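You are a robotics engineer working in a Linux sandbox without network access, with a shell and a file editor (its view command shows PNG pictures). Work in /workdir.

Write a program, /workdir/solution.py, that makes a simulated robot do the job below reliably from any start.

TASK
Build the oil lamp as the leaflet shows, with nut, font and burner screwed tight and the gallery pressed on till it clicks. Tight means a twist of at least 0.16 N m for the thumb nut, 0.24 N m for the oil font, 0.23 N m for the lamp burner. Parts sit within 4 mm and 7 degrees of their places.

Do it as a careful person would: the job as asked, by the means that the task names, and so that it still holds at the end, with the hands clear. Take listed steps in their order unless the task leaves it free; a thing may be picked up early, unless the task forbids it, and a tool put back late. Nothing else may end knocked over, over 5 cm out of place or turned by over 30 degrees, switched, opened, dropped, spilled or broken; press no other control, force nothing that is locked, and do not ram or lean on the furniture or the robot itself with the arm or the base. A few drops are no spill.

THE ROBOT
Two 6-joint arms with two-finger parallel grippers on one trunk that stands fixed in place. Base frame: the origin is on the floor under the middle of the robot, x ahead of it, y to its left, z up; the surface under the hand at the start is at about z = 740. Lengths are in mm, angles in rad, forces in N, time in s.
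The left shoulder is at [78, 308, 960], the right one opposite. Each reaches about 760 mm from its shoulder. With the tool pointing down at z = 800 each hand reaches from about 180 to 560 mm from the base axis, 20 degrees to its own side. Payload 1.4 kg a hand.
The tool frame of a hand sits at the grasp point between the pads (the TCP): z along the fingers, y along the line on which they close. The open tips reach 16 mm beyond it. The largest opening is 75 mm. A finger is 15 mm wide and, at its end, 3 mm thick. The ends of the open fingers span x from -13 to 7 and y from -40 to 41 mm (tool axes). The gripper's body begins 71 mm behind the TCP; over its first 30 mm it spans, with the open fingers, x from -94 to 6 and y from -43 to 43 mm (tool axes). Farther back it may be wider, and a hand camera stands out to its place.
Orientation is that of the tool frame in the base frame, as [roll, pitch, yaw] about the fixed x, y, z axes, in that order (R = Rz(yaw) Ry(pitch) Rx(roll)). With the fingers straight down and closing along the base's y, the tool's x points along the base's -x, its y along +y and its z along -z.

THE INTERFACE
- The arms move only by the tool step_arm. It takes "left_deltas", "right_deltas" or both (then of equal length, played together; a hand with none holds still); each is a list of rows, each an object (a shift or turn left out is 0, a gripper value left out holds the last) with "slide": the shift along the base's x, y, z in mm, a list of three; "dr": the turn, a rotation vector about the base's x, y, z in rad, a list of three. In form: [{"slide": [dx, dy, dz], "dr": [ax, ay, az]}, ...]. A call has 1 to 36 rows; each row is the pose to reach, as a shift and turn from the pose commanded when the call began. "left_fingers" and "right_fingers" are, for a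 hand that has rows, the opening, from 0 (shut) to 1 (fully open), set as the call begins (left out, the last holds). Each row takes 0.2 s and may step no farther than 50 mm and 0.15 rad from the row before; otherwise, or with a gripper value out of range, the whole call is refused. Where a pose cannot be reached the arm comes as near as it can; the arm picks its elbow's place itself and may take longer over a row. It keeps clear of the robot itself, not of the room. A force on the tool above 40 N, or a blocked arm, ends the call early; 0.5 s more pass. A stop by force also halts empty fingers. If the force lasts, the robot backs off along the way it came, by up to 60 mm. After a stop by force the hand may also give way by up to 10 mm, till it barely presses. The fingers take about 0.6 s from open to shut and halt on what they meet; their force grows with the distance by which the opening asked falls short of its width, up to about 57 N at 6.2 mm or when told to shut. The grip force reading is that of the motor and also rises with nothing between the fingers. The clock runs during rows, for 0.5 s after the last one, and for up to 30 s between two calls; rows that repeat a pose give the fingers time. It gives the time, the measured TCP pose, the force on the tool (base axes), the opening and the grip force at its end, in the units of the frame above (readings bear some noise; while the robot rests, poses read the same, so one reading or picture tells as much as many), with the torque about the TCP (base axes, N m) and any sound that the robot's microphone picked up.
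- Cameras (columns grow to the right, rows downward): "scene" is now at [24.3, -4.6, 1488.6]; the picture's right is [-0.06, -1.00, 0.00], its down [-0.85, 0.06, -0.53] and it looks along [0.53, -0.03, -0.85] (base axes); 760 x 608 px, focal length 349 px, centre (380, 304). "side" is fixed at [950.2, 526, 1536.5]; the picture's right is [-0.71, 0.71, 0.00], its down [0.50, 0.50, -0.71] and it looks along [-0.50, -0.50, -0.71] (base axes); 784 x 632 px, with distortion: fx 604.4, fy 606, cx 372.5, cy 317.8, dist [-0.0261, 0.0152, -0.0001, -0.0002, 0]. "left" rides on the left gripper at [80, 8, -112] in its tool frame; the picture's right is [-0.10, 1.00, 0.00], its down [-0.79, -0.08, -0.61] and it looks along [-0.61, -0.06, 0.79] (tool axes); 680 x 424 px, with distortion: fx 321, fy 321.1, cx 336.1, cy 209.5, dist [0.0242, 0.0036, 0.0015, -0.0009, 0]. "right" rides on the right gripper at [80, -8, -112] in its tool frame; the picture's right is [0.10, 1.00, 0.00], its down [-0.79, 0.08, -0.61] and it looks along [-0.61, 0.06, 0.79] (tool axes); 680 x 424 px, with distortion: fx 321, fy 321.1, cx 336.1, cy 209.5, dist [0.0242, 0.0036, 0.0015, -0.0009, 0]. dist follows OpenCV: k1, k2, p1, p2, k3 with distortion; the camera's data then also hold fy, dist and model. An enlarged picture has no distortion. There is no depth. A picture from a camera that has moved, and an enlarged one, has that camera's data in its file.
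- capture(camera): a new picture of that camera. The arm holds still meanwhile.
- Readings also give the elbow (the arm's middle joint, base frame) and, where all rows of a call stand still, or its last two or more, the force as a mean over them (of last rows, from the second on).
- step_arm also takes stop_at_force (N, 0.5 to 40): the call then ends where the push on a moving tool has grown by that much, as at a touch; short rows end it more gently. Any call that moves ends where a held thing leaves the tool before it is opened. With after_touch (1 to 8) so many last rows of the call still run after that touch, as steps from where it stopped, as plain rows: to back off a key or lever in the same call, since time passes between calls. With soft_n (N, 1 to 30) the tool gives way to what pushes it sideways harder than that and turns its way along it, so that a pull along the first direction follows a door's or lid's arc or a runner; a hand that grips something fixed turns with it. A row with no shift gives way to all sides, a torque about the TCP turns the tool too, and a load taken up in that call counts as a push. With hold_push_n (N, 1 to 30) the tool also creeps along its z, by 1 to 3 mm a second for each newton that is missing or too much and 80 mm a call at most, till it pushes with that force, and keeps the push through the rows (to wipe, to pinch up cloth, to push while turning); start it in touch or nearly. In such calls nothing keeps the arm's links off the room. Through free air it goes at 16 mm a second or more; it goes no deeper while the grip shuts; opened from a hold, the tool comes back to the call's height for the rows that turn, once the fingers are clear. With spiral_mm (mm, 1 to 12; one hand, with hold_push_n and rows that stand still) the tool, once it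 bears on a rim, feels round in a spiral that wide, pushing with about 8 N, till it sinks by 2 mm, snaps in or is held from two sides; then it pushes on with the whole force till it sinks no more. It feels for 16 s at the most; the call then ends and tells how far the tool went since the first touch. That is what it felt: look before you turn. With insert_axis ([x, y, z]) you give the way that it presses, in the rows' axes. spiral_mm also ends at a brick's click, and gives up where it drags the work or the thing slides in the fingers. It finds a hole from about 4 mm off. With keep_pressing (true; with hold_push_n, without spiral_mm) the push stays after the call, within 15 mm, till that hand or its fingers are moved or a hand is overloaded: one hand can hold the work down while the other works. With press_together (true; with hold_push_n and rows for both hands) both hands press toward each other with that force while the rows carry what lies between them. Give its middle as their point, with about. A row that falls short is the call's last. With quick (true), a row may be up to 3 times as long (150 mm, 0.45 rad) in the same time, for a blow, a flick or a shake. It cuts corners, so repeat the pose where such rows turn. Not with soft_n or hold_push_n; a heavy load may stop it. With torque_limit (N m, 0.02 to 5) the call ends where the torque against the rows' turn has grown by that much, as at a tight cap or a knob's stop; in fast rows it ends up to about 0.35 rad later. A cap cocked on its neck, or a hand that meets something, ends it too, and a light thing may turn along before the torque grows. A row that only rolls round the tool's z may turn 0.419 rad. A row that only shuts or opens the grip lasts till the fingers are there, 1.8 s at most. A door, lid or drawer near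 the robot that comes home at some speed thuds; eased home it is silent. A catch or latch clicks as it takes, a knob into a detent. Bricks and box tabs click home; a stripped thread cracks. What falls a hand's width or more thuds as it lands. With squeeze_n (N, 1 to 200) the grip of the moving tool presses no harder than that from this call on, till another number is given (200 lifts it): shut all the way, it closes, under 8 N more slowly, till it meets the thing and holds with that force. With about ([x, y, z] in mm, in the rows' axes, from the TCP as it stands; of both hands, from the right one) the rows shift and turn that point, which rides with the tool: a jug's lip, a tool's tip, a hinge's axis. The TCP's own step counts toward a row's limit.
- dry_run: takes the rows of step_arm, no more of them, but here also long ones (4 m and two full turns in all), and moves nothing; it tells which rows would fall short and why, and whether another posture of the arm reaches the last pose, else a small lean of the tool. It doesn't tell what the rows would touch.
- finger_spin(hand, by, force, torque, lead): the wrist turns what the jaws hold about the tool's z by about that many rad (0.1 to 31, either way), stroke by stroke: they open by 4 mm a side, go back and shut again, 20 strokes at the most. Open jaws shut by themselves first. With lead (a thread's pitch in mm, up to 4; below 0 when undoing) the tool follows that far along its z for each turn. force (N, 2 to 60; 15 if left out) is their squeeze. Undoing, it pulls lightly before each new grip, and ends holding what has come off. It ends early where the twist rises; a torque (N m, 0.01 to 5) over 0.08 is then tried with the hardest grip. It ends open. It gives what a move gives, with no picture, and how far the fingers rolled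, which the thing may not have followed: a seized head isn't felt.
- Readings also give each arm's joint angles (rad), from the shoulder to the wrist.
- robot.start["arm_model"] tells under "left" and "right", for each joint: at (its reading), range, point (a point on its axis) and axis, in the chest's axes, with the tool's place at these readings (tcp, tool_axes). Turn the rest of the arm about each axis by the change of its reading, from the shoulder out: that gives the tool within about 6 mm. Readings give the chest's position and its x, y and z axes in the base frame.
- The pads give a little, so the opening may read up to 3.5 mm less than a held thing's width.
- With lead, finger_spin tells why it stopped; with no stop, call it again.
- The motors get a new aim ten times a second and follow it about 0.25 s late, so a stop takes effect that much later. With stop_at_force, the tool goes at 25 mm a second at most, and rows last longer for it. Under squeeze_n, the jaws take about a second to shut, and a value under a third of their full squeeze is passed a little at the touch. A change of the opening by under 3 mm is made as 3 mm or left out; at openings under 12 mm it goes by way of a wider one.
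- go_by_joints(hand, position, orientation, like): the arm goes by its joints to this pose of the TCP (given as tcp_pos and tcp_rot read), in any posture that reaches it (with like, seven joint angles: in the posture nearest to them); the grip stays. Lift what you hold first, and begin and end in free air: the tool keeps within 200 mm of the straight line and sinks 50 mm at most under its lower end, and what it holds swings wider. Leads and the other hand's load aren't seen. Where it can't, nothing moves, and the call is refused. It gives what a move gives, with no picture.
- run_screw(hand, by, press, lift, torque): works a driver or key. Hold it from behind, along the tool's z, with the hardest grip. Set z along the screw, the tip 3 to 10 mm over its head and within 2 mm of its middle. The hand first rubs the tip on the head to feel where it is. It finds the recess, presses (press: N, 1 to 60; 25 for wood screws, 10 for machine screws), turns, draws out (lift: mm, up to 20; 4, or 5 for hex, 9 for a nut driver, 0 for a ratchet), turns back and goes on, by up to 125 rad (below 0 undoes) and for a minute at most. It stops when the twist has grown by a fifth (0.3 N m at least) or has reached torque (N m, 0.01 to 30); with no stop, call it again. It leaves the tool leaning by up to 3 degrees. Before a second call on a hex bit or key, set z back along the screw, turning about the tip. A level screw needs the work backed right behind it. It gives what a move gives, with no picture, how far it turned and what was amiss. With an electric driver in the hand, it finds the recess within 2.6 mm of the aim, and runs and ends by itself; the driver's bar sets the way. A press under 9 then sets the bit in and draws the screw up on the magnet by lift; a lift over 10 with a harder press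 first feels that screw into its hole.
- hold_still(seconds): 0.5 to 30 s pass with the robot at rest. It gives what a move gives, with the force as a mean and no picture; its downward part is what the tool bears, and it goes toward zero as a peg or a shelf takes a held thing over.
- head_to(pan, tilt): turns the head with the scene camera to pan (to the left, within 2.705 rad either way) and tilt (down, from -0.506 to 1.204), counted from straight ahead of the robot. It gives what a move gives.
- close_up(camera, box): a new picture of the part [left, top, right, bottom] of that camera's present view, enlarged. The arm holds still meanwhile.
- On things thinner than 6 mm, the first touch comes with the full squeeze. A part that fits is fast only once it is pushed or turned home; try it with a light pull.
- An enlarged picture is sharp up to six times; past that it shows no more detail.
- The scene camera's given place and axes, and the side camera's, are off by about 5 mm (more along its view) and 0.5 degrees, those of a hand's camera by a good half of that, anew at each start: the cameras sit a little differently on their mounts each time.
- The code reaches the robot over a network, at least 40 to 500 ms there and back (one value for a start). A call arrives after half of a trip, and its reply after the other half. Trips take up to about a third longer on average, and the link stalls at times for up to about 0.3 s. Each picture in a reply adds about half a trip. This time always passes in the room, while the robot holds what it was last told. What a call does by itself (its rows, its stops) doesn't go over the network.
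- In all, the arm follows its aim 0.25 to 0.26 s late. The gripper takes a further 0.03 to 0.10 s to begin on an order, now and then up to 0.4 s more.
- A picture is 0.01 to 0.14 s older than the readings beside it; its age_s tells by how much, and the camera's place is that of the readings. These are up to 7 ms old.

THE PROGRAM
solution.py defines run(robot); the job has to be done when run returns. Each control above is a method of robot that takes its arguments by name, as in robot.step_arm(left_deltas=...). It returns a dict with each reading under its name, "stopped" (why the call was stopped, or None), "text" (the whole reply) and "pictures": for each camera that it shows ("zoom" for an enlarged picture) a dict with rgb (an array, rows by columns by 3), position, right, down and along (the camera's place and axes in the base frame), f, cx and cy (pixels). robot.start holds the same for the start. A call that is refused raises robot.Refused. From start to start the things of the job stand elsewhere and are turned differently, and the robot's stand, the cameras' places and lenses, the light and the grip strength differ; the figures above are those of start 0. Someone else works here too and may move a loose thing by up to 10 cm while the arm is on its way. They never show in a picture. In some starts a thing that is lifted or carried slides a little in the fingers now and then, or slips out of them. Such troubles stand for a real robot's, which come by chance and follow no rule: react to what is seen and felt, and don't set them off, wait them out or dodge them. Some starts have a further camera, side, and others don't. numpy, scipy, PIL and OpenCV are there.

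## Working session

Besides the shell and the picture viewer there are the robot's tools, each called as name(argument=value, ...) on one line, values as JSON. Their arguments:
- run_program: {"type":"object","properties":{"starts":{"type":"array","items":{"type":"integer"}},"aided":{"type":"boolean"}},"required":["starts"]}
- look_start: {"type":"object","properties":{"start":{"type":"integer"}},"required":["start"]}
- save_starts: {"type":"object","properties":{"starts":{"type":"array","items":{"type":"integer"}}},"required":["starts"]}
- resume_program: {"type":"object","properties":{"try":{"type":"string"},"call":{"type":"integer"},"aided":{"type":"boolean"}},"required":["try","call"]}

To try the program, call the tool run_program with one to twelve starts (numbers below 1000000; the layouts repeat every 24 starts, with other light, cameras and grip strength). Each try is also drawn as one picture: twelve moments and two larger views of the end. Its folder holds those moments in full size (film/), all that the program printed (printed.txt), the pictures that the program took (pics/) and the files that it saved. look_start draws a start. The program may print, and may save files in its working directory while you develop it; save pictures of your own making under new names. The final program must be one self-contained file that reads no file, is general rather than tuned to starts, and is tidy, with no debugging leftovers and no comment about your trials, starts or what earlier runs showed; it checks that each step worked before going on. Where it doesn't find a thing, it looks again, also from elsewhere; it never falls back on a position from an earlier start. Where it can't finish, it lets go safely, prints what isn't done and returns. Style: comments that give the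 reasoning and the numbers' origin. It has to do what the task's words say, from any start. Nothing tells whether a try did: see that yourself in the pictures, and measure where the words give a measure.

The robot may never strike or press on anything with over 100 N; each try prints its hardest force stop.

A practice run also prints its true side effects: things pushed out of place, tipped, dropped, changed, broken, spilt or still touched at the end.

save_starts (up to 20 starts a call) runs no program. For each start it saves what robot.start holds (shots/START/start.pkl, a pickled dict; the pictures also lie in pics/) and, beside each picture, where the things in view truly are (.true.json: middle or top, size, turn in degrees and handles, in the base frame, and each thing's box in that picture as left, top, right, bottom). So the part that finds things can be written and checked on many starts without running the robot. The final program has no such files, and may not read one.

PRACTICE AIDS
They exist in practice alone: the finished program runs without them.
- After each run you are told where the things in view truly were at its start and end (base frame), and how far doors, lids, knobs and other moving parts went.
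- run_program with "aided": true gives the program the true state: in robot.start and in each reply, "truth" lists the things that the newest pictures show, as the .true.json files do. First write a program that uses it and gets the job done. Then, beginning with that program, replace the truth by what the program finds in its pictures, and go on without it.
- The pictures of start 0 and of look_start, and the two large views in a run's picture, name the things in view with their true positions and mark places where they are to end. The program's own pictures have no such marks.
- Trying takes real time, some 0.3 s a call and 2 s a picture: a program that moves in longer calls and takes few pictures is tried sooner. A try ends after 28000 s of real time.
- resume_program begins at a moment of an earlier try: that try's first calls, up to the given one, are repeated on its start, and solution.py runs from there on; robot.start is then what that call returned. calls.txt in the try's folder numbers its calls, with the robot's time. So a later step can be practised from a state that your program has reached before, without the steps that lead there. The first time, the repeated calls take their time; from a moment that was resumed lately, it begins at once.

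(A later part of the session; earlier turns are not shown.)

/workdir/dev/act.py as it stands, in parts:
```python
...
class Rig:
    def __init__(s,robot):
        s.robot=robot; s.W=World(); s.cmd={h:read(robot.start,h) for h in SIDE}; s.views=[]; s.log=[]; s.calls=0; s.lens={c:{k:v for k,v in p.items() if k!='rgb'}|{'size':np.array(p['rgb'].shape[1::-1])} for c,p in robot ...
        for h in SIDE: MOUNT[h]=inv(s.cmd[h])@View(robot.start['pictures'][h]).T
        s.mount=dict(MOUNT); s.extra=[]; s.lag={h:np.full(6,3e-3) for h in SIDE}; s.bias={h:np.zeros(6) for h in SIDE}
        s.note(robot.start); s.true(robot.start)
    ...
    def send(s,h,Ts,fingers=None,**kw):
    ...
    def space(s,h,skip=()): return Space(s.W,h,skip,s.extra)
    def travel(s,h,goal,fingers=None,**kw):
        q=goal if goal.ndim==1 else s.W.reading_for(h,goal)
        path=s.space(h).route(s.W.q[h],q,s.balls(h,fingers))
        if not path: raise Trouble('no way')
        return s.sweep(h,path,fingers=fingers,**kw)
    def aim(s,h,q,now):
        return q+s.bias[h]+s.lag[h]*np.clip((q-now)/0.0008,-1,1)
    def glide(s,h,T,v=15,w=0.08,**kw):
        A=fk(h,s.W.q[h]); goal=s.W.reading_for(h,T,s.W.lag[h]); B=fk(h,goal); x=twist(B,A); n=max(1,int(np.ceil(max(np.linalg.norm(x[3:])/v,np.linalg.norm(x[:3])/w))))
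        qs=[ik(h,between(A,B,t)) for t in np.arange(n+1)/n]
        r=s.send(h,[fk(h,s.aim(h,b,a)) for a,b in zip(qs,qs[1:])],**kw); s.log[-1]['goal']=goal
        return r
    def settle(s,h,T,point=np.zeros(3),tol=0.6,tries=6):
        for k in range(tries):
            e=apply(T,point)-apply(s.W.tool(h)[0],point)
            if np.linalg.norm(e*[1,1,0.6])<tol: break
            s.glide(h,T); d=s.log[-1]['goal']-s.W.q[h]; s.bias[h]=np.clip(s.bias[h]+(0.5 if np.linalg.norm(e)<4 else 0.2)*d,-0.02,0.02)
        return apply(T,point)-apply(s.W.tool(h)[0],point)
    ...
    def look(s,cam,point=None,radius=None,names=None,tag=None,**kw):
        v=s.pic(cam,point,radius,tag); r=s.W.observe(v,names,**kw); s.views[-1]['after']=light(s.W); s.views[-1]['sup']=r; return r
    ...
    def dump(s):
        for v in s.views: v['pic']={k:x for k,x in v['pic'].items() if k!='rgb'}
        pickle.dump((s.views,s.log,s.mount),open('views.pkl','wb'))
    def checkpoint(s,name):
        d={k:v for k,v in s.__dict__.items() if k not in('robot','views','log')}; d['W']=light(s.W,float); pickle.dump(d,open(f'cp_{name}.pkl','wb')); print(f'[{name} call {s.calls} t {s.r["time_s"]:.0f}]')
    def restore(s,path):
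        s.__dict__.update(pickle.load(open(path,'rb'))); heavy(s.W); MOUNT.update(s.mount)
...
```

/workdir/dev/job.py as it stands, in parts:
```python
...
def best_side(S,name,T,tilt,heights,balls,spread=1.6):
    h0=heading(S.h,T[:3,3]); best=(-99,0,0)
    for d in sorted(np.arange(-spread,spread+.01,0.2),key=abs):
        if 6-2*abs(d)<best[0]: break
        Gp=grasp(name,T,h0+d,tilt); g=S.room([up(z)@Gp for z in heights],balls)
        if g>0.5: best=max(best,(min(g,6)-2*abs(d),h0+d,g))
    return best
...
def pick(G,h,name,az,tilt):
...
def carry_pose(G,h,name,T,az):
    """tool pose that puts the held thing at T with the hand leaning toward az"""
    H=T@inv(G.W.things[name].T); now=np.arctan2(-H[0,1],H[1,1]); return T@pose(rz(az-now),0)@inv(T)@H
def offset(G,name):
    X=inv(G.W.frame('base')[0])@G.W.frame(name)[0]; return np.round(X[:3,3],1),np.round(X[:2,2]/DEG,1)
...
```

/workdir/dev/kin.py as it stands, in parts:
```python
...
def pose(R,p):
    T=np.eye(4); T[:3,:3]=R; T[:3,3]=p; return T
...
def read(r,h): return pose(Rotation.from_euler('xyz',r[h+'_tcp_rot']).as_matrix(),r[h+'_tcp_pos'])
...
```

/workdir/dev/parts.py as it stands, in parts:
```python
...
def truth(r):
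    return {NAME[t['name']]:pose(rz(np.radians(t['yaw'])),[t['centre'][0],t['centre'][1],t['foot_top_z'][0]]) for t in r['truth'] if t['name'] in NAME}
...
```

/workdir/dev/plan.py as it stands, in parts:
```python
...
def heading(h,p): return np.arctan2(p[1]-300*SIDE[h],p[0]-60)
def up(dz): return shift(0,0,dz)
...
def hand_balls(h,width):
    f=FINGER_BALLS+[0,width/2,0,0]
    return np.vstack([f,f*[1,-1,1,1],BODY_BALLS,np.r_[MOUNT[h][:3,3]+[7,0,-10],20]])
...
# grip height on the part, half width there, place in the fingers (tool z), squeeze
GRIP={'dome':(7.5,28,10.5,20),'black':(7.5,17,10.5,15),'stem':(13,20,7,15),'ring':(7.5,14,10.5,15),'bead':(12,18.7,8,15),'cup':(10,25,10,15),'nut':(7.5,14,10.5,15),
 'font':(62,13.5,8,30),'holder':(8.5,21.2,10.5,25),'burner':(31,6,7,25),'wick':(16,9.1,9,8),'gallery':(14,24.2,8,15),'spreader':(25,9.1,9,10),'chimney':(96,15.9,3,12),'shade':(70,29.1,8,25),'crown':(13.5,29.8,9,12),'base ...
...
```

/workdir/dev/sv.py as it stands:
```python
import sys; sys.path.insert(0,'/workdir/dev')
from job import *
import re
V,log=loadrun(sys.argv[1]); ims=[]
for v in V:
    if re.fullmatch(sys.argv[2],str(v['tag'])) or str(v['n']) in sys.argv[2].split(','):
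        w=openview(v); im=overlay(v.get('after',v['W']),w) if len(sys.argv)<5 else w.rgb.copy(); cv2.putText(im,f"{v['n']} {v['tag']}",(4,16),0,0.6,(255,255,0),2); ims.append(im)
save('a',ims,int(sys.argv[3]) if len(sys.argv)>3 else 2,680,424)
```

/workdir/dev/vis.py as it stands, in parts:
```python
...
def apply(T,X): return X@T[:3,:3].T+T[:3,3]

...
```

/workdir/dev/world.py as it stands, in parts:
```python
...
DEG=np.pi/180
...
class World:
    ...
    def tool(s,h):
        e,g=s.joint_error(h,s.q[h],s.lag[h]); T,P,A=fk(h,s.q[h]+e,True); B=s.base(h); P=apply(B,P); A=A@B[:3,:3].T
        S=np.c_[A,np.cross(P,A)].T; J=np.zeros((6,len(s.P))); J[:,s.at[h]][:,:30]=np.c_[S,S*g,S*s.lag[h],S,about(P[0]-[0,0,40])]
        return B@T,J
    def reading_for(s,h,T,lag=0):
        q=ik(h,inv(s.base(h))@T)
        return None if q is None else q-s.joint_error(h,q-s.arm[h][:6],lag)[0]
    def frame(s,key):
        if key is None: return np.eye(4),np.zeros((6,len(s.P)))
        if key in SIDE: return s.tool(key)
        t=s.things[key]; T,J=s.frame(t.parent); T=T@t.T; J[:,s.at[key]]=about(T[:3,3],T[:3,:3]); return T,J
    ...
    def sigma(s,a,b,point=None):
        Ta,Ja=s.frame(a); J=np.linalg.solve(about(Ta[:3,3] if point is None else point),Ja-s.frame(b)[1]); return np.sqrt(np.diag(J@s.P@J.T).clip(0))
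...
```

View /workdir/pics/a.png

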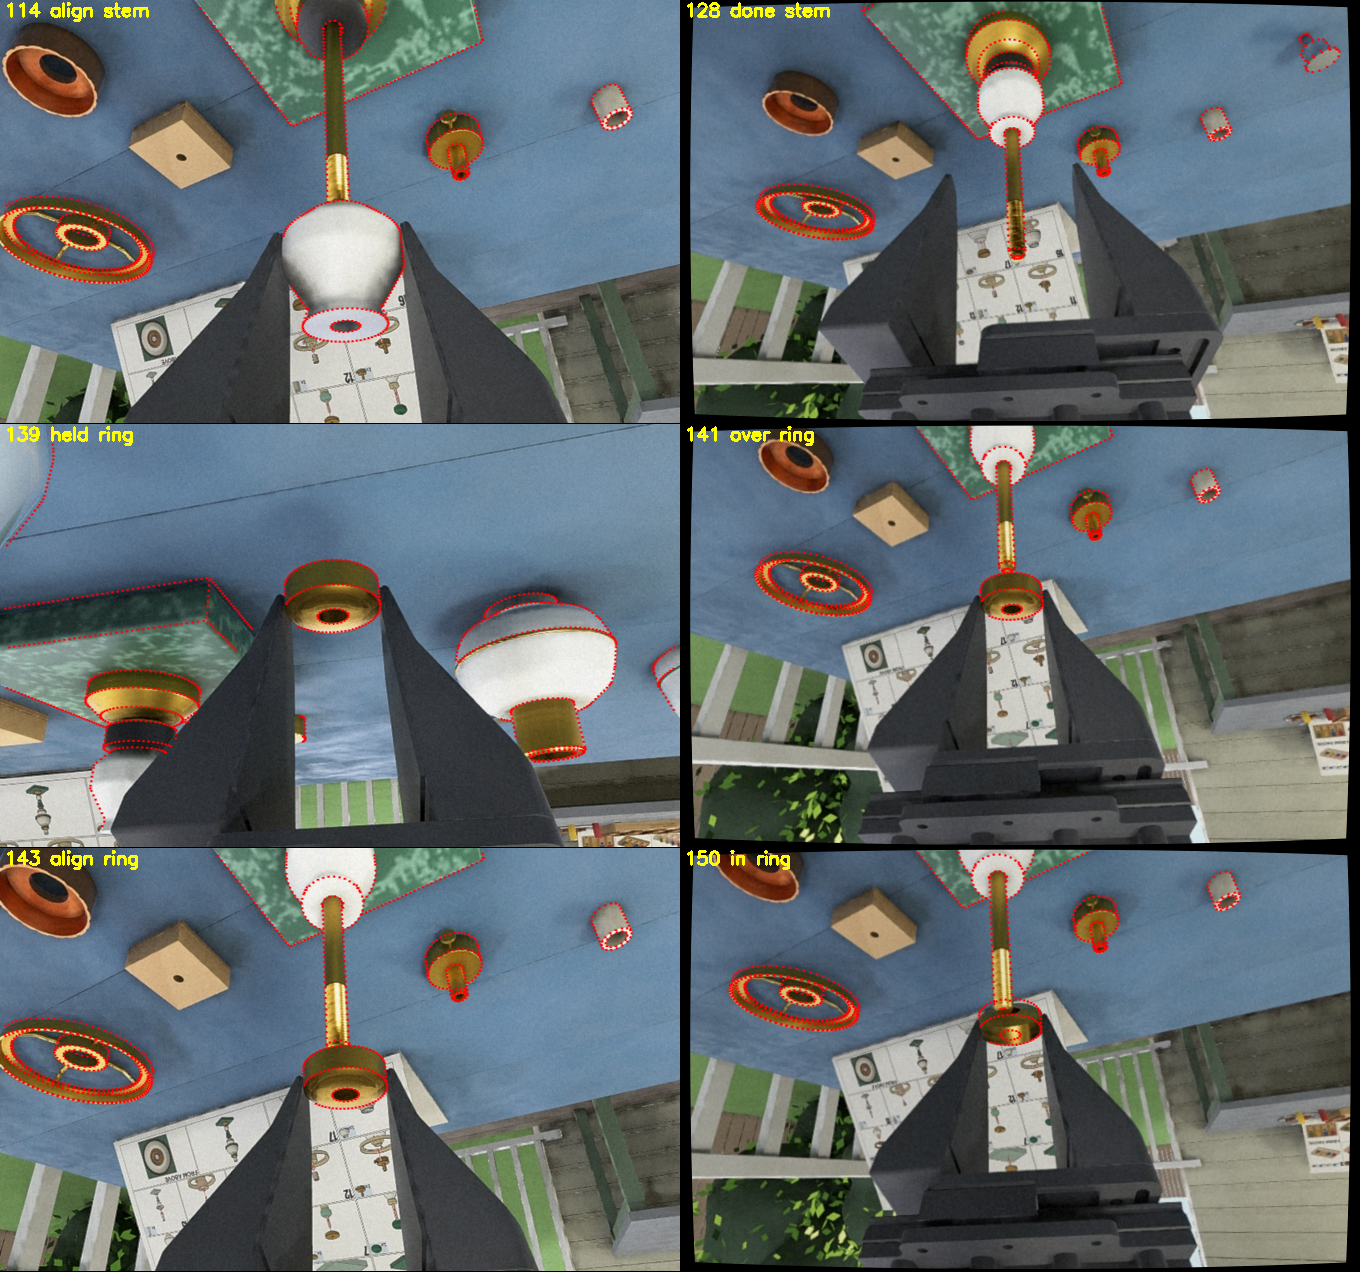

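```bash
cd /workdir
python - <<'E'
s=open('dev/job.py').read()
s+='''
def extra(G): return [l for l in G.r['text'].split('\\n') if not l.startswith(('left_','right_','time','chest','head','left joints','right joints'))]
def enter(G,h,name,az,top,depth=5):
    W=G.W; at=lambda z:carry_pose(G,h,name,W.frame('base')[0]@up(z),az); foot=lambda:W.things[name].T[:3,3]
    G.travel(h,at(top+14)); G.look(h,tag='over '+name)
    G.glide(h,at(top+5)); a=G.look(h,apply(W.frame('base')[0],np.array([0,0,top-20])),80,tag='align '+name)
    e=G.settle(h,at(top+2),foot()); print(' aligned',e,'sig',W.sigma(name,'base')[3:])
    G.glide(h,at(top-depth),v=2); print('  in',*offset(G,name),G.r[h+'_force'])
    return at
def spin(G,h,angle,dz=0,step=0.13,**kw):
    L=G.W.frame('base')[0]; A=G.goal; n=int(np.ceil(abs(angle)/step)); Ts=[L@pose(rz(angle*t),[0,0,dz*t])@inv(L)@A for t in np.arange(n+1)/n]; qs=[G.W.reading_for(h,T) for T in Ts]
    G.goal=Ts[-1]; return G.send(h,[fk(h,G.aim(h,b,a)) for a,b in zip(qs,qs[1:])],**kw)
'''
open('dev/job.py','w').write(s)
s=open('dev/act.py').read()
s=s.replace("s.log[-1]['goal']=goal\n","s.log[-1]['goal']=goal; s.goal=T\n")
open('dev/act.py','w').write(s)
s=open('dev/plan.py').read()
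s=s.replace("'nut':(7.5,14,10.5,15)","'nut':(7.5,14,10.5,30)")
open('dev/plan.py','w').write(s)
E
cat > solution.py <<'E'
import os; os.environ['OPENBLAS_NUM_THREADS']='1'
import sys; sys.path.insert(0,'/workdir/dev')
from job import *
def run(robot):
    G=Rig(robot); G.restore('/workdir/runs/009_start5/cp_cup.pkl'); W=G.W; h='left'; name='nut'
    try:
        S=G.space(h); a=best_side(S,name,W.frame(name)[0],15*DEG,(0,45,20),hand_balls(h,44)); pick(G,h,name,a[1],15*DEG)
        az=heading(h,W.frame('base')[0][:3,3])+1.5; at=enter(G,h,name,az,168)
        for z in (160,156,152,148,144,140):
            G.glide(h,at(z),v=2); o=offset(G,name); print(z,*o,G.r[h+'_force'],extra(G))
            if o[0][2]>z+4: break
        G.look(h,W.tool(h)[0][:3,3],60,tag='sit'); G.checkpoint('sit')
        for k in range(5):
            G.glide(h,at(offset(G,name)[0][2]-3))
            for i in range(4):
                spin(G,h,-0.75,-0.3); print(k,*offset(G,name),G.r[h+'_force'],G.r[h+'_ft_torque'],extra(G))
            G.look(h,W.tool(h)[0][:3,3],60,tag='turned'); z=offset(G,name)[0][2]
            G.glide(h,up(3)@G.goal); G.send(h,[G.cmd[h]]*2,fingers=38); t=W.things.pop(name); spin(G,h,3.); G.look(h,W.tool(h)[0][:3,3],60,tag='open'); print('truth',G.truth['nut']['centre'],G.truth['nut']['yaw'],G.truth['nut']['tilt'],G.truth['base']['yaw']); W.things[name]=t
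            G.settle(h,at(G.truth['nut']['foot_top_z'][0]-740),tol=1); G.send(h,[G.cmd[h]]*3,fingers=0)
    finally: G.dump()
E
```

```text
(no output)
```

resume_program(try="009_start5", call=194, aided=true)

```text
start 5: the program crashed; ended at 278 s after 0 calls; force stops 0; side effects: none; picture: runs/010_start5/film.png
truly, at the start (base frame, mm): lamp base middle [394.0, 198.0, 824.0], turned 125.0 degrees; foot dome middle [289.0, 373.0, 750.0], turned -148.0 degrees; black ring middle [277.0, 23.0, 747.0], turned -145.0 degrees; lamp stem middle [251.0, 228.0, 759.0], turned -100.0 degrees; brass ring middle [388.0, 394.0, 746.0], turned 110.0 degrees; glass bead middle [353.0, 22.0, 752.0], turned -118.0 degrees; brass cup middle [243.0, -72.0, 747.0], turned -126.0 degrees; shade holder middle [547.0, -111.0, 753.0], turned 175.0 degrees; round wick middle [336.0, 577.0, 752.0], turned 78.0 degrees; flame spreader middle [449.0, -140.0, 754.0], turned -104.0 degrees; glass chimney middle [267.0, 479.0, 796.0], turned 179.0 degrees; lamp shade middle [652.0, 465.0, 778.0], turned -114.0 degrees; shade crown middle [421.0, -62.0, 749.0], turned -96.0 degrees; thumb nut middle [356.0, 508.0, 746.0], turned -43.0 degrees; oil font middle [587.0, 188.0, 776.0], turned -54.0 degrees; lamp burner middle [334.0, -48.0, 760.0], turned -179.0 degrees
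truly, at the end (base frame, mm): lamp base middle [394.0, 198.0, 824.0], turned 125.0 degrees; foot dome middle [394.0, 198.0, 770.0], turned 131.0 degrees; black ring middle [394.0, 198.0, 787.0], turned -112.0 degrees; lamp stem middle [395.0, 198.0, 813.0], turned -123.0 degrees; brass ring middle [393.0, 198.0, 838.0], turned 83.0 degrees; glass bead middle [394.0, 197.0, 856.0], turned -90.0 degrees; brass cup middle [394.0, 198.0, 875.0], turned -80.0 degrees; shade holder middle [547.0, -111.0, 753.0], turned 175.0 degrees; round wick middle [336.0, 577.0, 752.0], turned 78.0 degrees; flame spreader middle [449.0, -140.0, 754.0], turned -104.0 degrees; glass chimney middle [267.0, 479.0, 796.0], turned 179.0 degrees; lamp shade middle [652.0, 465.0, 778.0], turned -114.0 degrees; shade crown middle [421.0, -62.0, 749.0], turned -96.0 degrees; thumb nut middle [356.0, 508.0, 746.0], turned -43.0 degrees; oil font middle [587.0, 188.0, 776.0], turned -54.0 degrees; lamp burner middle [334.0, -48.0, 760.0], turned -179.0 degrees
Traceback (most recent call last):
  File "solution.py", line 5, in run
    G=Rig(robot); G.restore('/workdir/runs/009_start5/cp_cup.pkl'); W=G.W; h='left'; name='nut'
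  File "/workdir/dev/act.py", line 7, in __init__
    for h in SIDE: MOUNT[h]=inv(s.cmd[h])@View(robot.start['pictures'][h]).T
                                               ~~~~~~~~~~~~~~~~~~~~~~~^^^
KeyError: 'left'
```

```bash
cd /workdir; python - <<'E'
s=open('dev/act.py').read()
s=s.replace("def __init__(s,robot):\n","def __init__(s,robot,checkpoint=None):\n        if checkpoint: s.robot=robot; s.views=[]; s.log=[]; s.restore(checkpoint); return\n")
open('dev/act.py','w').write(s)
E
sed -i "s#G=Rig(robot); G.restore('/workdir/runs/009_start5/cp_cup.pkl')#G=Rig(robot,'/workdir/runs/009_start5/cp_cup.pkl')#" solution.py
```

```text
(no output)
```

resume_program(try="009_start5", call=194, aided=true)

```text
start 5: the program ran to its end; ended at 399 s after 88 calls; force stops 0; side effects: oillamp nut is still touched; picture: runs/011_start5/film.png
truly, at the start (base frame, mm): lamp base middle [394.0, 198.0, 824.0], turned 125.0 degrees; foot dome middle [289.0, 373.0, 750.0], turned -148.0 degrees; black ring middle [277.0, 23.0, 747.0], turned -145.0 degrees; lamp stem middle [251.0, 228.0, 759.0], turned -100.0 degrees; brass ring middle [388.0, 394.0, 746.0], turned 110.0 degrees; glass bead middle [353.0, 22.0, 752.0], turned -118.0 degrees; brass cup middle [243.0, -72.0, 747.0], turned -126.0 degrees; shade holder middle [547.0, -111.0, 753.0], turned 175.0 degrees; round wick middle [336.0, 577.0, 752.0], turned 78.0 degrees; flame spreader middle [449.0, -140.0, 754.0], turned -104.0 degrees; glass chimney middle [267.0, 479.0, 796.0], turned 179.0 degrees; lamp shade middle [652.0, 465.0, 778.0], turned -114.0 degrees; shade crown middle [421.0, -62.0, 749.0], turned -96.0 degrees; thumb nut middle [356.0, 508.0, 746.0], turned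 -43.0 degrees; oil font middle [587.0, 188.0, 776.0], turned -54.0 degrees; lamp burner middle [334.0, -48.0, 760.0], turned -179.0 degrees
truly, at the end (base frame, mm): lamp base middle [394.0, 198.0, 824.0], turned 125.0 degrees; foot dome middle [394.0, 198.0, 770.0], turned 131.0 degrees; black ring middle [394.0, 198.0, 787.0], turned -112.0 degrees; lamp stem middle [395.0, 198.0, 813.0], turned -123.0 degrees; brass ring middle [393.0, 198.0, 838.0], turned 83.0 degrees; glass bead middle [394.0, 197.0, 856.0], turned -90.0 degrees; brass cup middle [394.0, 198.0, 875.0], turned -80.0 degrees; shade holder middle [547.0, -111.0, 753.0], turned 175.0 degrees; round wick middle [336.0, 577.0, 752.0], turned 78.0 degrees; flame spreader middle [449.0, -140.0, 754.0], turned -104.0 degrees; glass chimney middle [267.0, 479.0, 796.0], turned 179.0 degrees; lamp shade middle [652.0, 465.0, 778.0], turned -114.0 degrees; shade crown middle [421.0, -62.0, 749.0], turned -96.0 degrees; thumb nut middle [394.0, 198.0, 894.0], turned -158.0 degrees; oil font middle [587.0, 188.0, 776.0], turned -54.0 degrees; lamp burner middle [334.0, -48.0, 760.0], turned -179.0 degrees
pick nut left tilt 15 sup 0.85 0.79 0.95 e [-0.26 -0.32 -0.37] w 27.0 27.0 F 27.3 moved [ 0.31 -0.57 -0.09] [-0.41  0.61  0.67]
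 aligned [-1.48 -0.57  0.29] sig [0.44 0.46 0.36]
  in [ -0.5  -1.6 169.2] [0.3 0.4] [0.9, -0.7, 5.8]
160 [ -0.8  -1.6 169.1] [0.5 0.5] [3.5, -1.3, 6.6] []
[sit call 217 t 300]
0 [  0.6   0.5 163.9] [-0.3 -0.2] [-3.2, 0.8, -1.6] [0.02, -0.02, 0.09] []
0 [  0.5  -1.3 164.4] [-0.  0.] [8.0, -2.7, 0.4] [0.11, 0.07, 0.05] []
0 [ -0.4  -0.7 165.9] [ 0.2 -0.1] [-2.8, -0.2, -2.0] [-0.02, -0.08, 0.03] []
0 [ -1.5   0.9 165.6] [ 0.4 -0.4] [5.7, -1.9, -0.4] [0.09, -0.01, 0.08] []
truth [394.0, 198.0, 896.0] 167.0 0 125.0
1 [  0.3  -0.5 148.6] [-0.  -0.1] [-0.3, -0.5, 1.4] [0.02, -0.01, 0.09] []
1 [ -2.1  -1.1 148.7] [0.5 0.3] [1.6, -0.5, 1.5] [-0.14, 0.04, 0.08] []
1 [ -3.4   0.3 148.7] [ 1.1 -0.1] [-2.0, -1.1, 0.3] [-0.08, 0.13, 0.07] []
1 [ -3.8   2.9 148.8] [ 1.  -0.7] [6.3, -1.8, 2.4] [-0.03, 0.02, 0.08] []
truth [394.0, 198.0, 896.0] 3.0 0 125.0
2 [  0.3  -1.5 149.2] [0.1 0.1] [3.6, -2.0, 1.8] [0.01, 0.06, 0.06] []
2 [ -2.1  -1.1 149. ] [0.7 0.4] [2.6, -0.8, 1.3] [-0.07, 0.08, 0.08] []
2 [ -3.6   0.1 149.3] [ 1.2 -0.1] [3.2, -2.4, 1.6] [0.0, 0.07, 0.13] []
2 [ -3.3   2.3 148.7] [ 1.  -0.3] [-2.4, -0.5, 0.4] [0.06, 0.21, 0.1] []
truth [394.0, 198.0, 895.0] -171.0 0 125.0
3 [  0.3  -0.4 148.1] [-0.3  0.3] [4.0, -1.2, 2.9] [-0.02, 0.03, 0.08] []
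3 [ -1.5  -0.7 147.9] [0.4 0.3] [0.1, -0.4, 2.4] [0.09, 0.05, 0.11] []
3 [ -2.8  -0.1 147.7] [0.9 0.3] [-6.5, 0.8, -0.2] [-0.02, -0.07, 0.11] []
3 [ -3.4   2.  147.5] [0.9 0. ] [-6.2, 0.0, 1.2] [0.04, 0.02, 0.05] []
truth [394.0, 198.0, 895.0] 14.0 0 125.0
4 [  0.    0.1 148.8] [0.1 0. ] [6.1, -1.9, 2.5] [0.1, 0.11, 0.07] []
4 [ -0.9  -0.8 148.6] [0.4 0.1] [-0.9, 0.3, 0.5] [0.05, 0.07, 0.11] []
4 [ -2.2  -0.2 148.7] [ 0.6 -0.1] [-2.5, -0.5, -0.2] [-0.02, 0.11, 0.08] []
4 [ -2.8   1.7 148.6] [ 0.5 -0.3] [-4.3, -0.4, -0.3] [0.13, 0.2, 0.07] []
truth [394.0, 198.0, 894.0] -158.0 0 125.0
```

```bash
cd /workdir; cat runs/011_start5/printed.txt | head -40; python dev/sv.py runs/011_start5 'sit|turned|open' 3 raw
```

```text
pick nut left tilt 15 sup 0.85 0.79 0.95 e [-0.26 -0.32 -0.37] w 27.0 27.0 F 27.3 moved [ 0.31 -0.57 -0.09] [-0.41  0.61  0.67]
 aligned [-1.48 -0.57  0.29] sig [0.44 0.46 0.36]
  in [ -0.5  -1.6 169.2] [0.3 0.4] [0.9, -0.7, 5.8]
160 [ -0.8  -1.6 169.1] [0.5 0.5] [3.5, -1.3, 6.6] []
[sit call 217 t 300]
0 [  0.6   0.5 163.9] [-0.3 -0.2] [-3.2, 0.8, -1.6] [0.02, -0.02, 0.09] []
0 [  0.5  -1.3 164.4] [-0.  0.] [8.0, -2.7, 0.4] [0.11, 0.07, 0.05] []
0 [ -0.4  -0.7 165.9] [ 0.2 -0.1] [-2.8, -0.2, -2.0] [-0.02, -0.08, 0.03] []
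0 [ -1.5   0.9 165.6] [ 0.4 -0.4] [5.7, -1.9, -0.4] [0.09, -0.01, 0.08] []
truth [394.0, 198.0, 896.0] 167.0 0 125.0
1 [  0.3  -0.5 148.6] [-0.  -0.1] [-0.3, -0.5, 1.4] [0.02, -0.01, 0.09] []
1 [ -2.1  -1.1 148.7] [0.5 0.3] [1.6, -0.5, 1.5] [-0.14, 0.04, 0.08] []
1 [ -3.4   0.3 148.7] [ 1.1 -0.1] [-2.0, -1.1, 0.3] [-0.08, 0.13, 0.07] []
1 [ -3.8   2.9 148.8] [ 1.  -0.7] [6.3, -1.8, 2.4] [-0.03, 0.02, 0.08] []
truth [394.0, 198.0, 896.0] 3.0 0 125.0
2 [  0.3  -1.5 149.2] [0.1 0.1] [3.6, -2.0, 1.8] [0.01, 0.06, 0.06] []
2 [ -2.1  -1.1 149. ] [0.7 0.4] [2.6, -0.8, 1.3] [-0.07, 0.08, 0.08] []
2 [ -3.6   0.1 149.3] [ 1.2 -0.1] [3.2, -2.4, 1.6] [0.0, 0.07, 0.13] []
2 [ -3.3   2.3 148.7] [ 1.  -0.3] [-2.4, -0.5, 0.4] [0.06, 0.21, 0.1] []
truth [394.0, 198.0, 895.0] -171.0 0 125.0
3 [  0.3  -0.4 148.1] [-0.3  0.3] [4.0, -1.2, 2.9] [-0.02, 0.03, 0.08] []
3 [ -1.5  -0.7 147.9] [0.4 0.3] [0.1, -0.4, 2.4] [0.09, 0.05, 0.11] []
3 [ -2.8  -0.1 147.7] [0.9 0.3] [-6.5, 0.8, -0.2] [-0.02, -0.07, 0.11] []
3 [ -3.4   2.  147.5] [0.9 0. ] [-6.2, 0.0, 1.2] [0.04, 0.02, 0.05] []
truth [394.0, 198.0, 895.0] 14.0 0 125.0
4 [  0.    0.1 148.8] [0.1 0. ] [6.1, -1.9, 2.5] [0.1, 0.11, 0.07] []
4 [ -0.9  -0.8 148.6] [0.4 0.1] [-0.9, 0.3, 0.5] [0.05, 0.07, 0.11] []
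4 [ -2.2  -0.2 148.7] [ 0.6 -0.1] [-2.5, -0.5, -0.2] [-0.02, 0.11, 0.08] []
4 [ -2.8   1.7 148.6] [ 0.5 -0.3] [-4.3, -0.4, -0.3] [0.13, 0.2, 0.07] []
truth [394.0, 198.0, 894.0] -158.0 0 125.0
```

```bash
cd /workdir; sed -n '1,2p;193,197p;216,218p;$p' runs/011_start5/calls.txt; ls runs/011_start5/pics | head -12
```

```text
1 2.6 s step_arm
2 6.0 s step_arm
193 274.2 s capture
194 277.5 s step_arm
195 279.7 s step_arm
196 279.8 s capture
197 281.1 s step_arm
216 299.6 s step_arm
217 299.7 s close_up
218 300.7 s step_arm
282 398.4 s step_arm
228_left.json
228_left.png
230_zoom.json
230_zoom.png
236_zoom.json
236_zoom.png
239_left.json
239_left.png
241_zoom.json
241_zoom.png
250_zoom.json
250_zoom.png
```

View /workdir/pics/a.png

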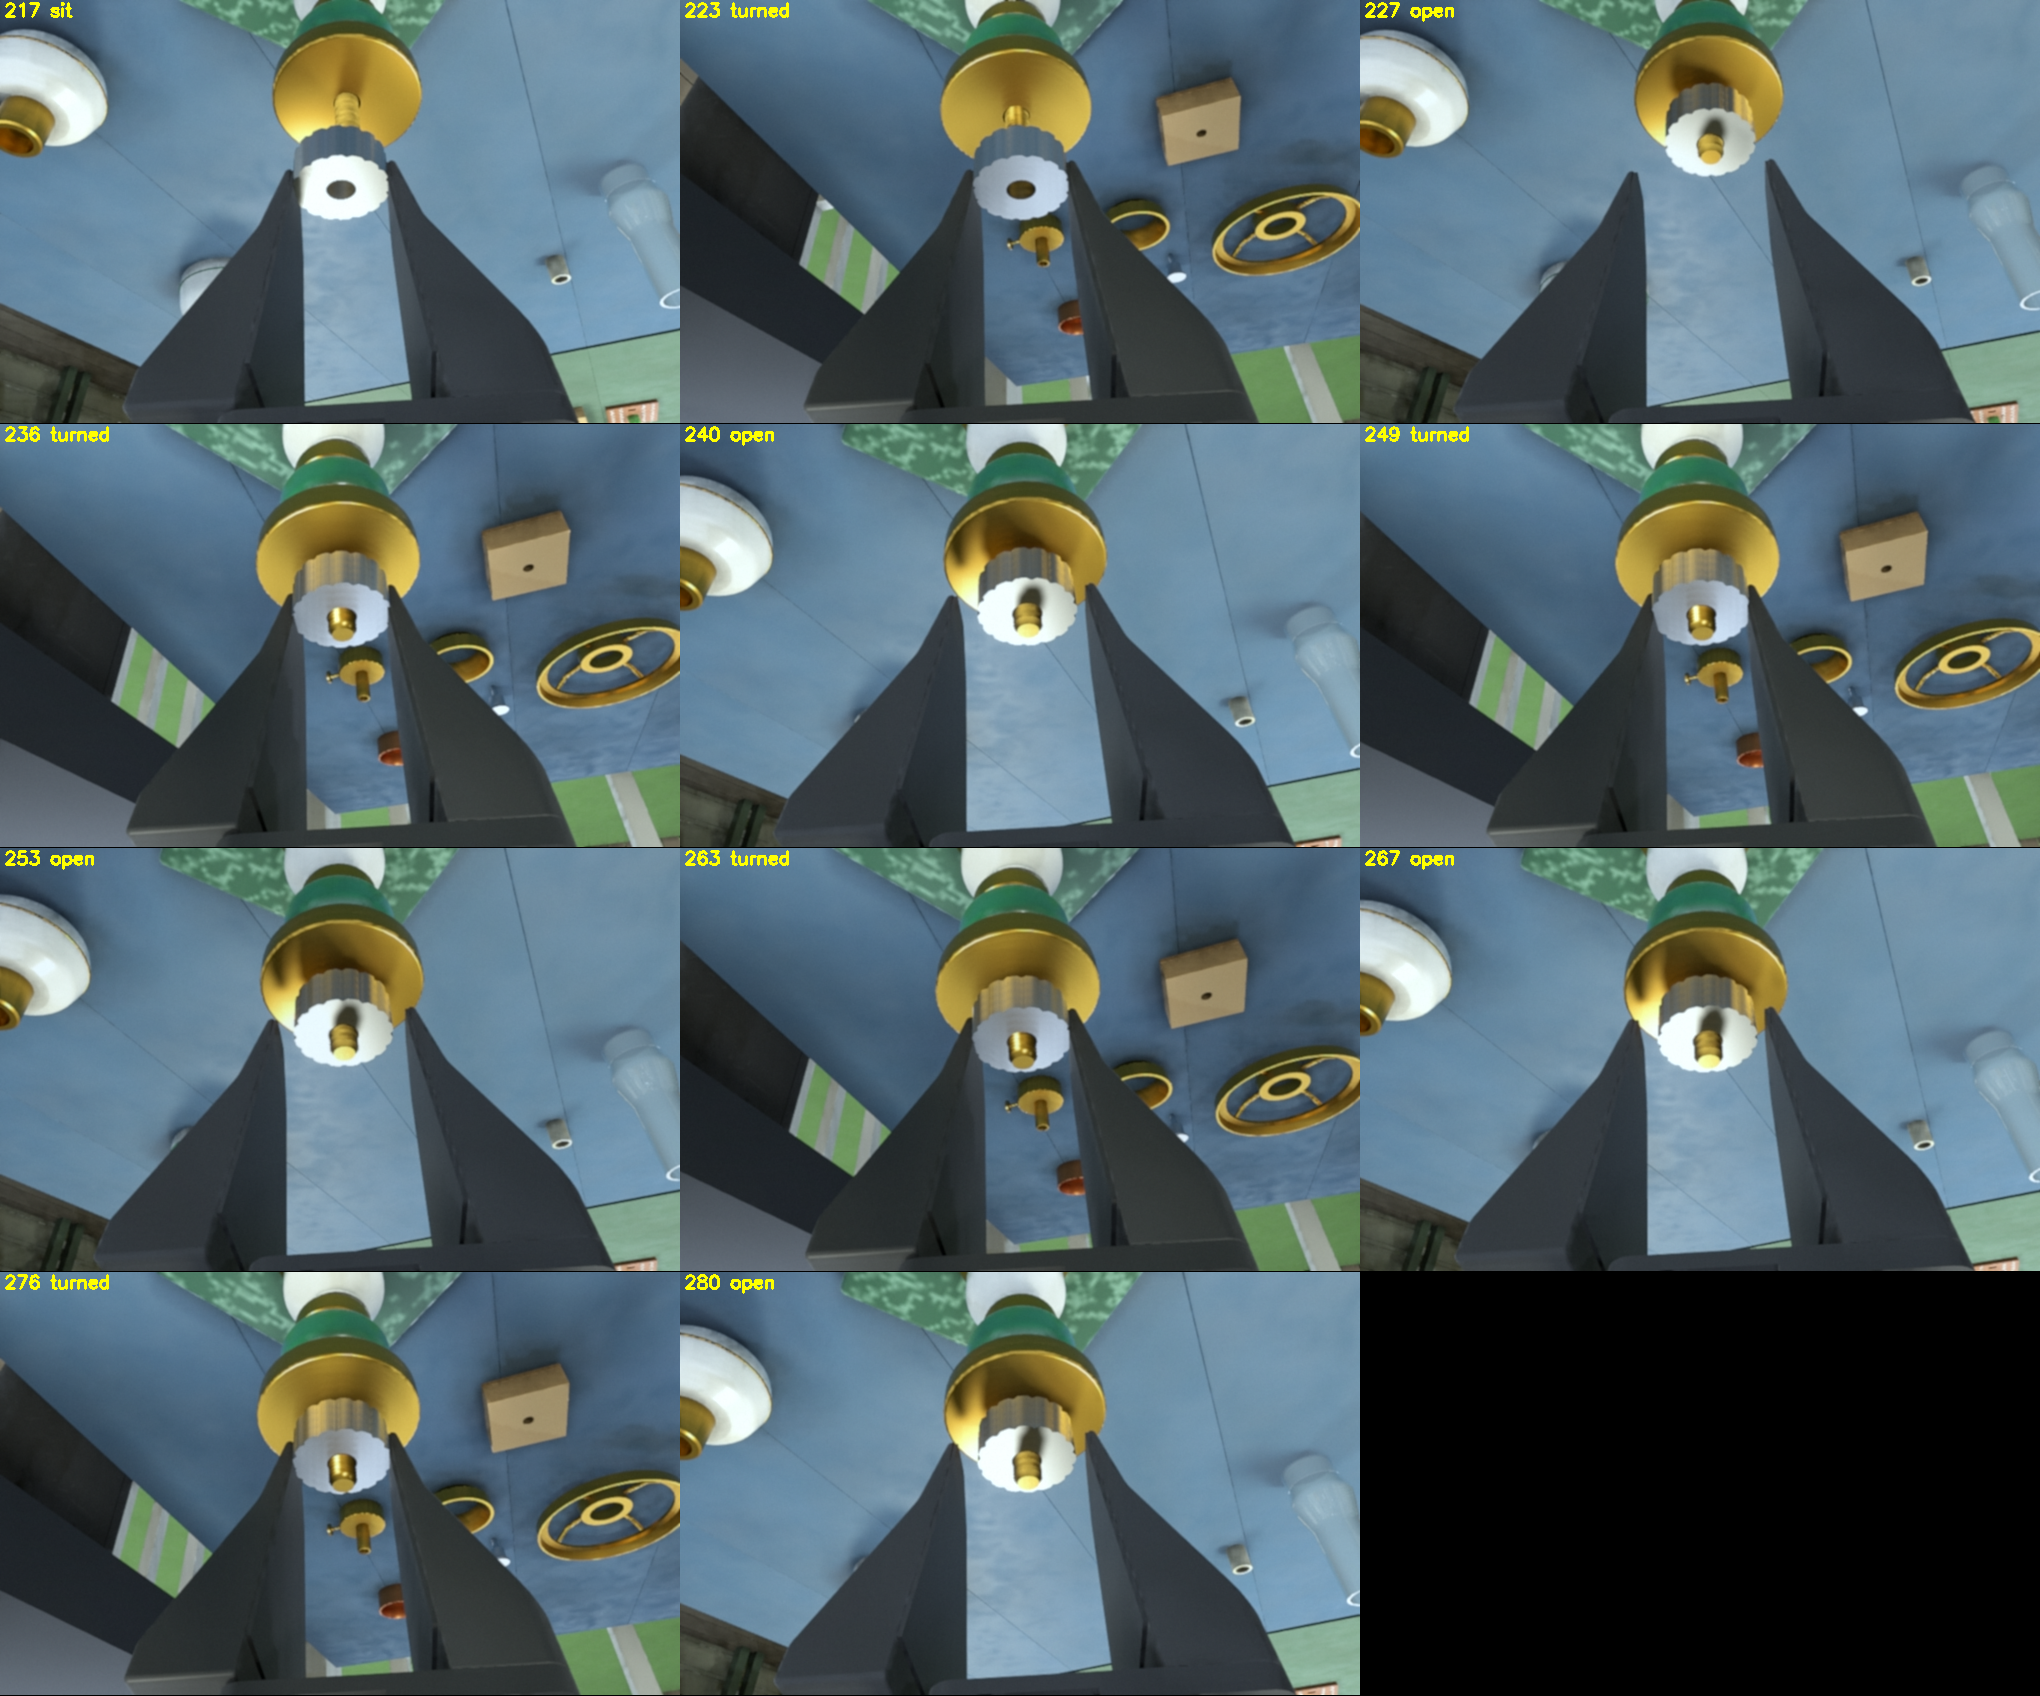

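```bash
cd /workdir; ls; ls dev runs; cat solution.py
```

```text
dev
pics
runs
shots
solution.py
start0
dev:
__pycache__
act.py
cal1.pkl
close.pkl
e0.py
e1.py
e10.py
e11.py
e12.py
e13.py
e14.py
e15.py
e16.py
e2.py
e3.py
e4.py
e5.py
e6.py
e7.py
e8.py
e9.py
fit.py
job.py
kin.py
parts.py
plan.py
plot.py
rig.py
sv.py
vis.py
world.py

runs:
002_start0
003_start0
004_start0
005_start0
005_start4
006_start0
006_start1
006_start11
006_start7
007_start1
007_start5
007_start6
008_start1
008_start5
009_start5
009_start6
009_start7
010_start5
011_start5
import os; os.environ['OPENBLAS_NUM_THREADS']='1'
import sys; sys.path.insert(0,'/workdir/dev')
from job import *
def run(robot):
    G=Rig(robot,'/workdir/runs/009_start5/cp_cup.pkl'); W=G.W; h='left'; name='nut'
    try:
        S=G.space(h); a=best_side(S,name,W.frame(name)[0],15*DEG,(0,45,20),hand_balls(h,44)); pick(G,h,name,a[1],15*DEG)
        az=heading(h,W.frame('base')[0][:3,3])+1.5; at=enter(G,h,name,az,168)
        for z in (160,156,152,148,144,140):
            G.glide(h,at(z),v=2); o=offset(G,name); print(z,*o,G.r[h+'_force'],extra(G))
            if o[0][2]>z+4: break
        G.look(h,W.tool(h)[0][:3,3],60,tag='sit'); G.checkpoint('sit')
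        for k in range(5):
            G.glide(h,at(offset(G,name)[0][2]-3))
            for i in range(4):
                spin(G,h,-0.75,-0.3); print(k,*offset(G,name),G.r[h+'_force'],G.r[h+'_ft_torque'],extra(G))
            G.look(h,W.tool(h)[0][:3,3],60,tag='turned'); z=offset(G,name)[0][2]
            G.glide(h,up(3)@G.goal); G.send(h,[G.cmd[h]]*2,fingers=38); t=W.things.pop(name); spin(G,h,3.); G.look(h,W.tool(h)[0][:3,3],60,tag='open'); print('truth',G.truth['nut']['centre'],G.truth['nut']['yaw'],G.truth['nut']['tilt'],G.truth['base']['yaw']); W.things[name]=t
            G.settle(h,at(G.truth['nut']['foot_top_z'][0]-740),tol=1); G.send(h,[G.cmd[h]]*3,fingers=0)
    finally: G.dump()
```

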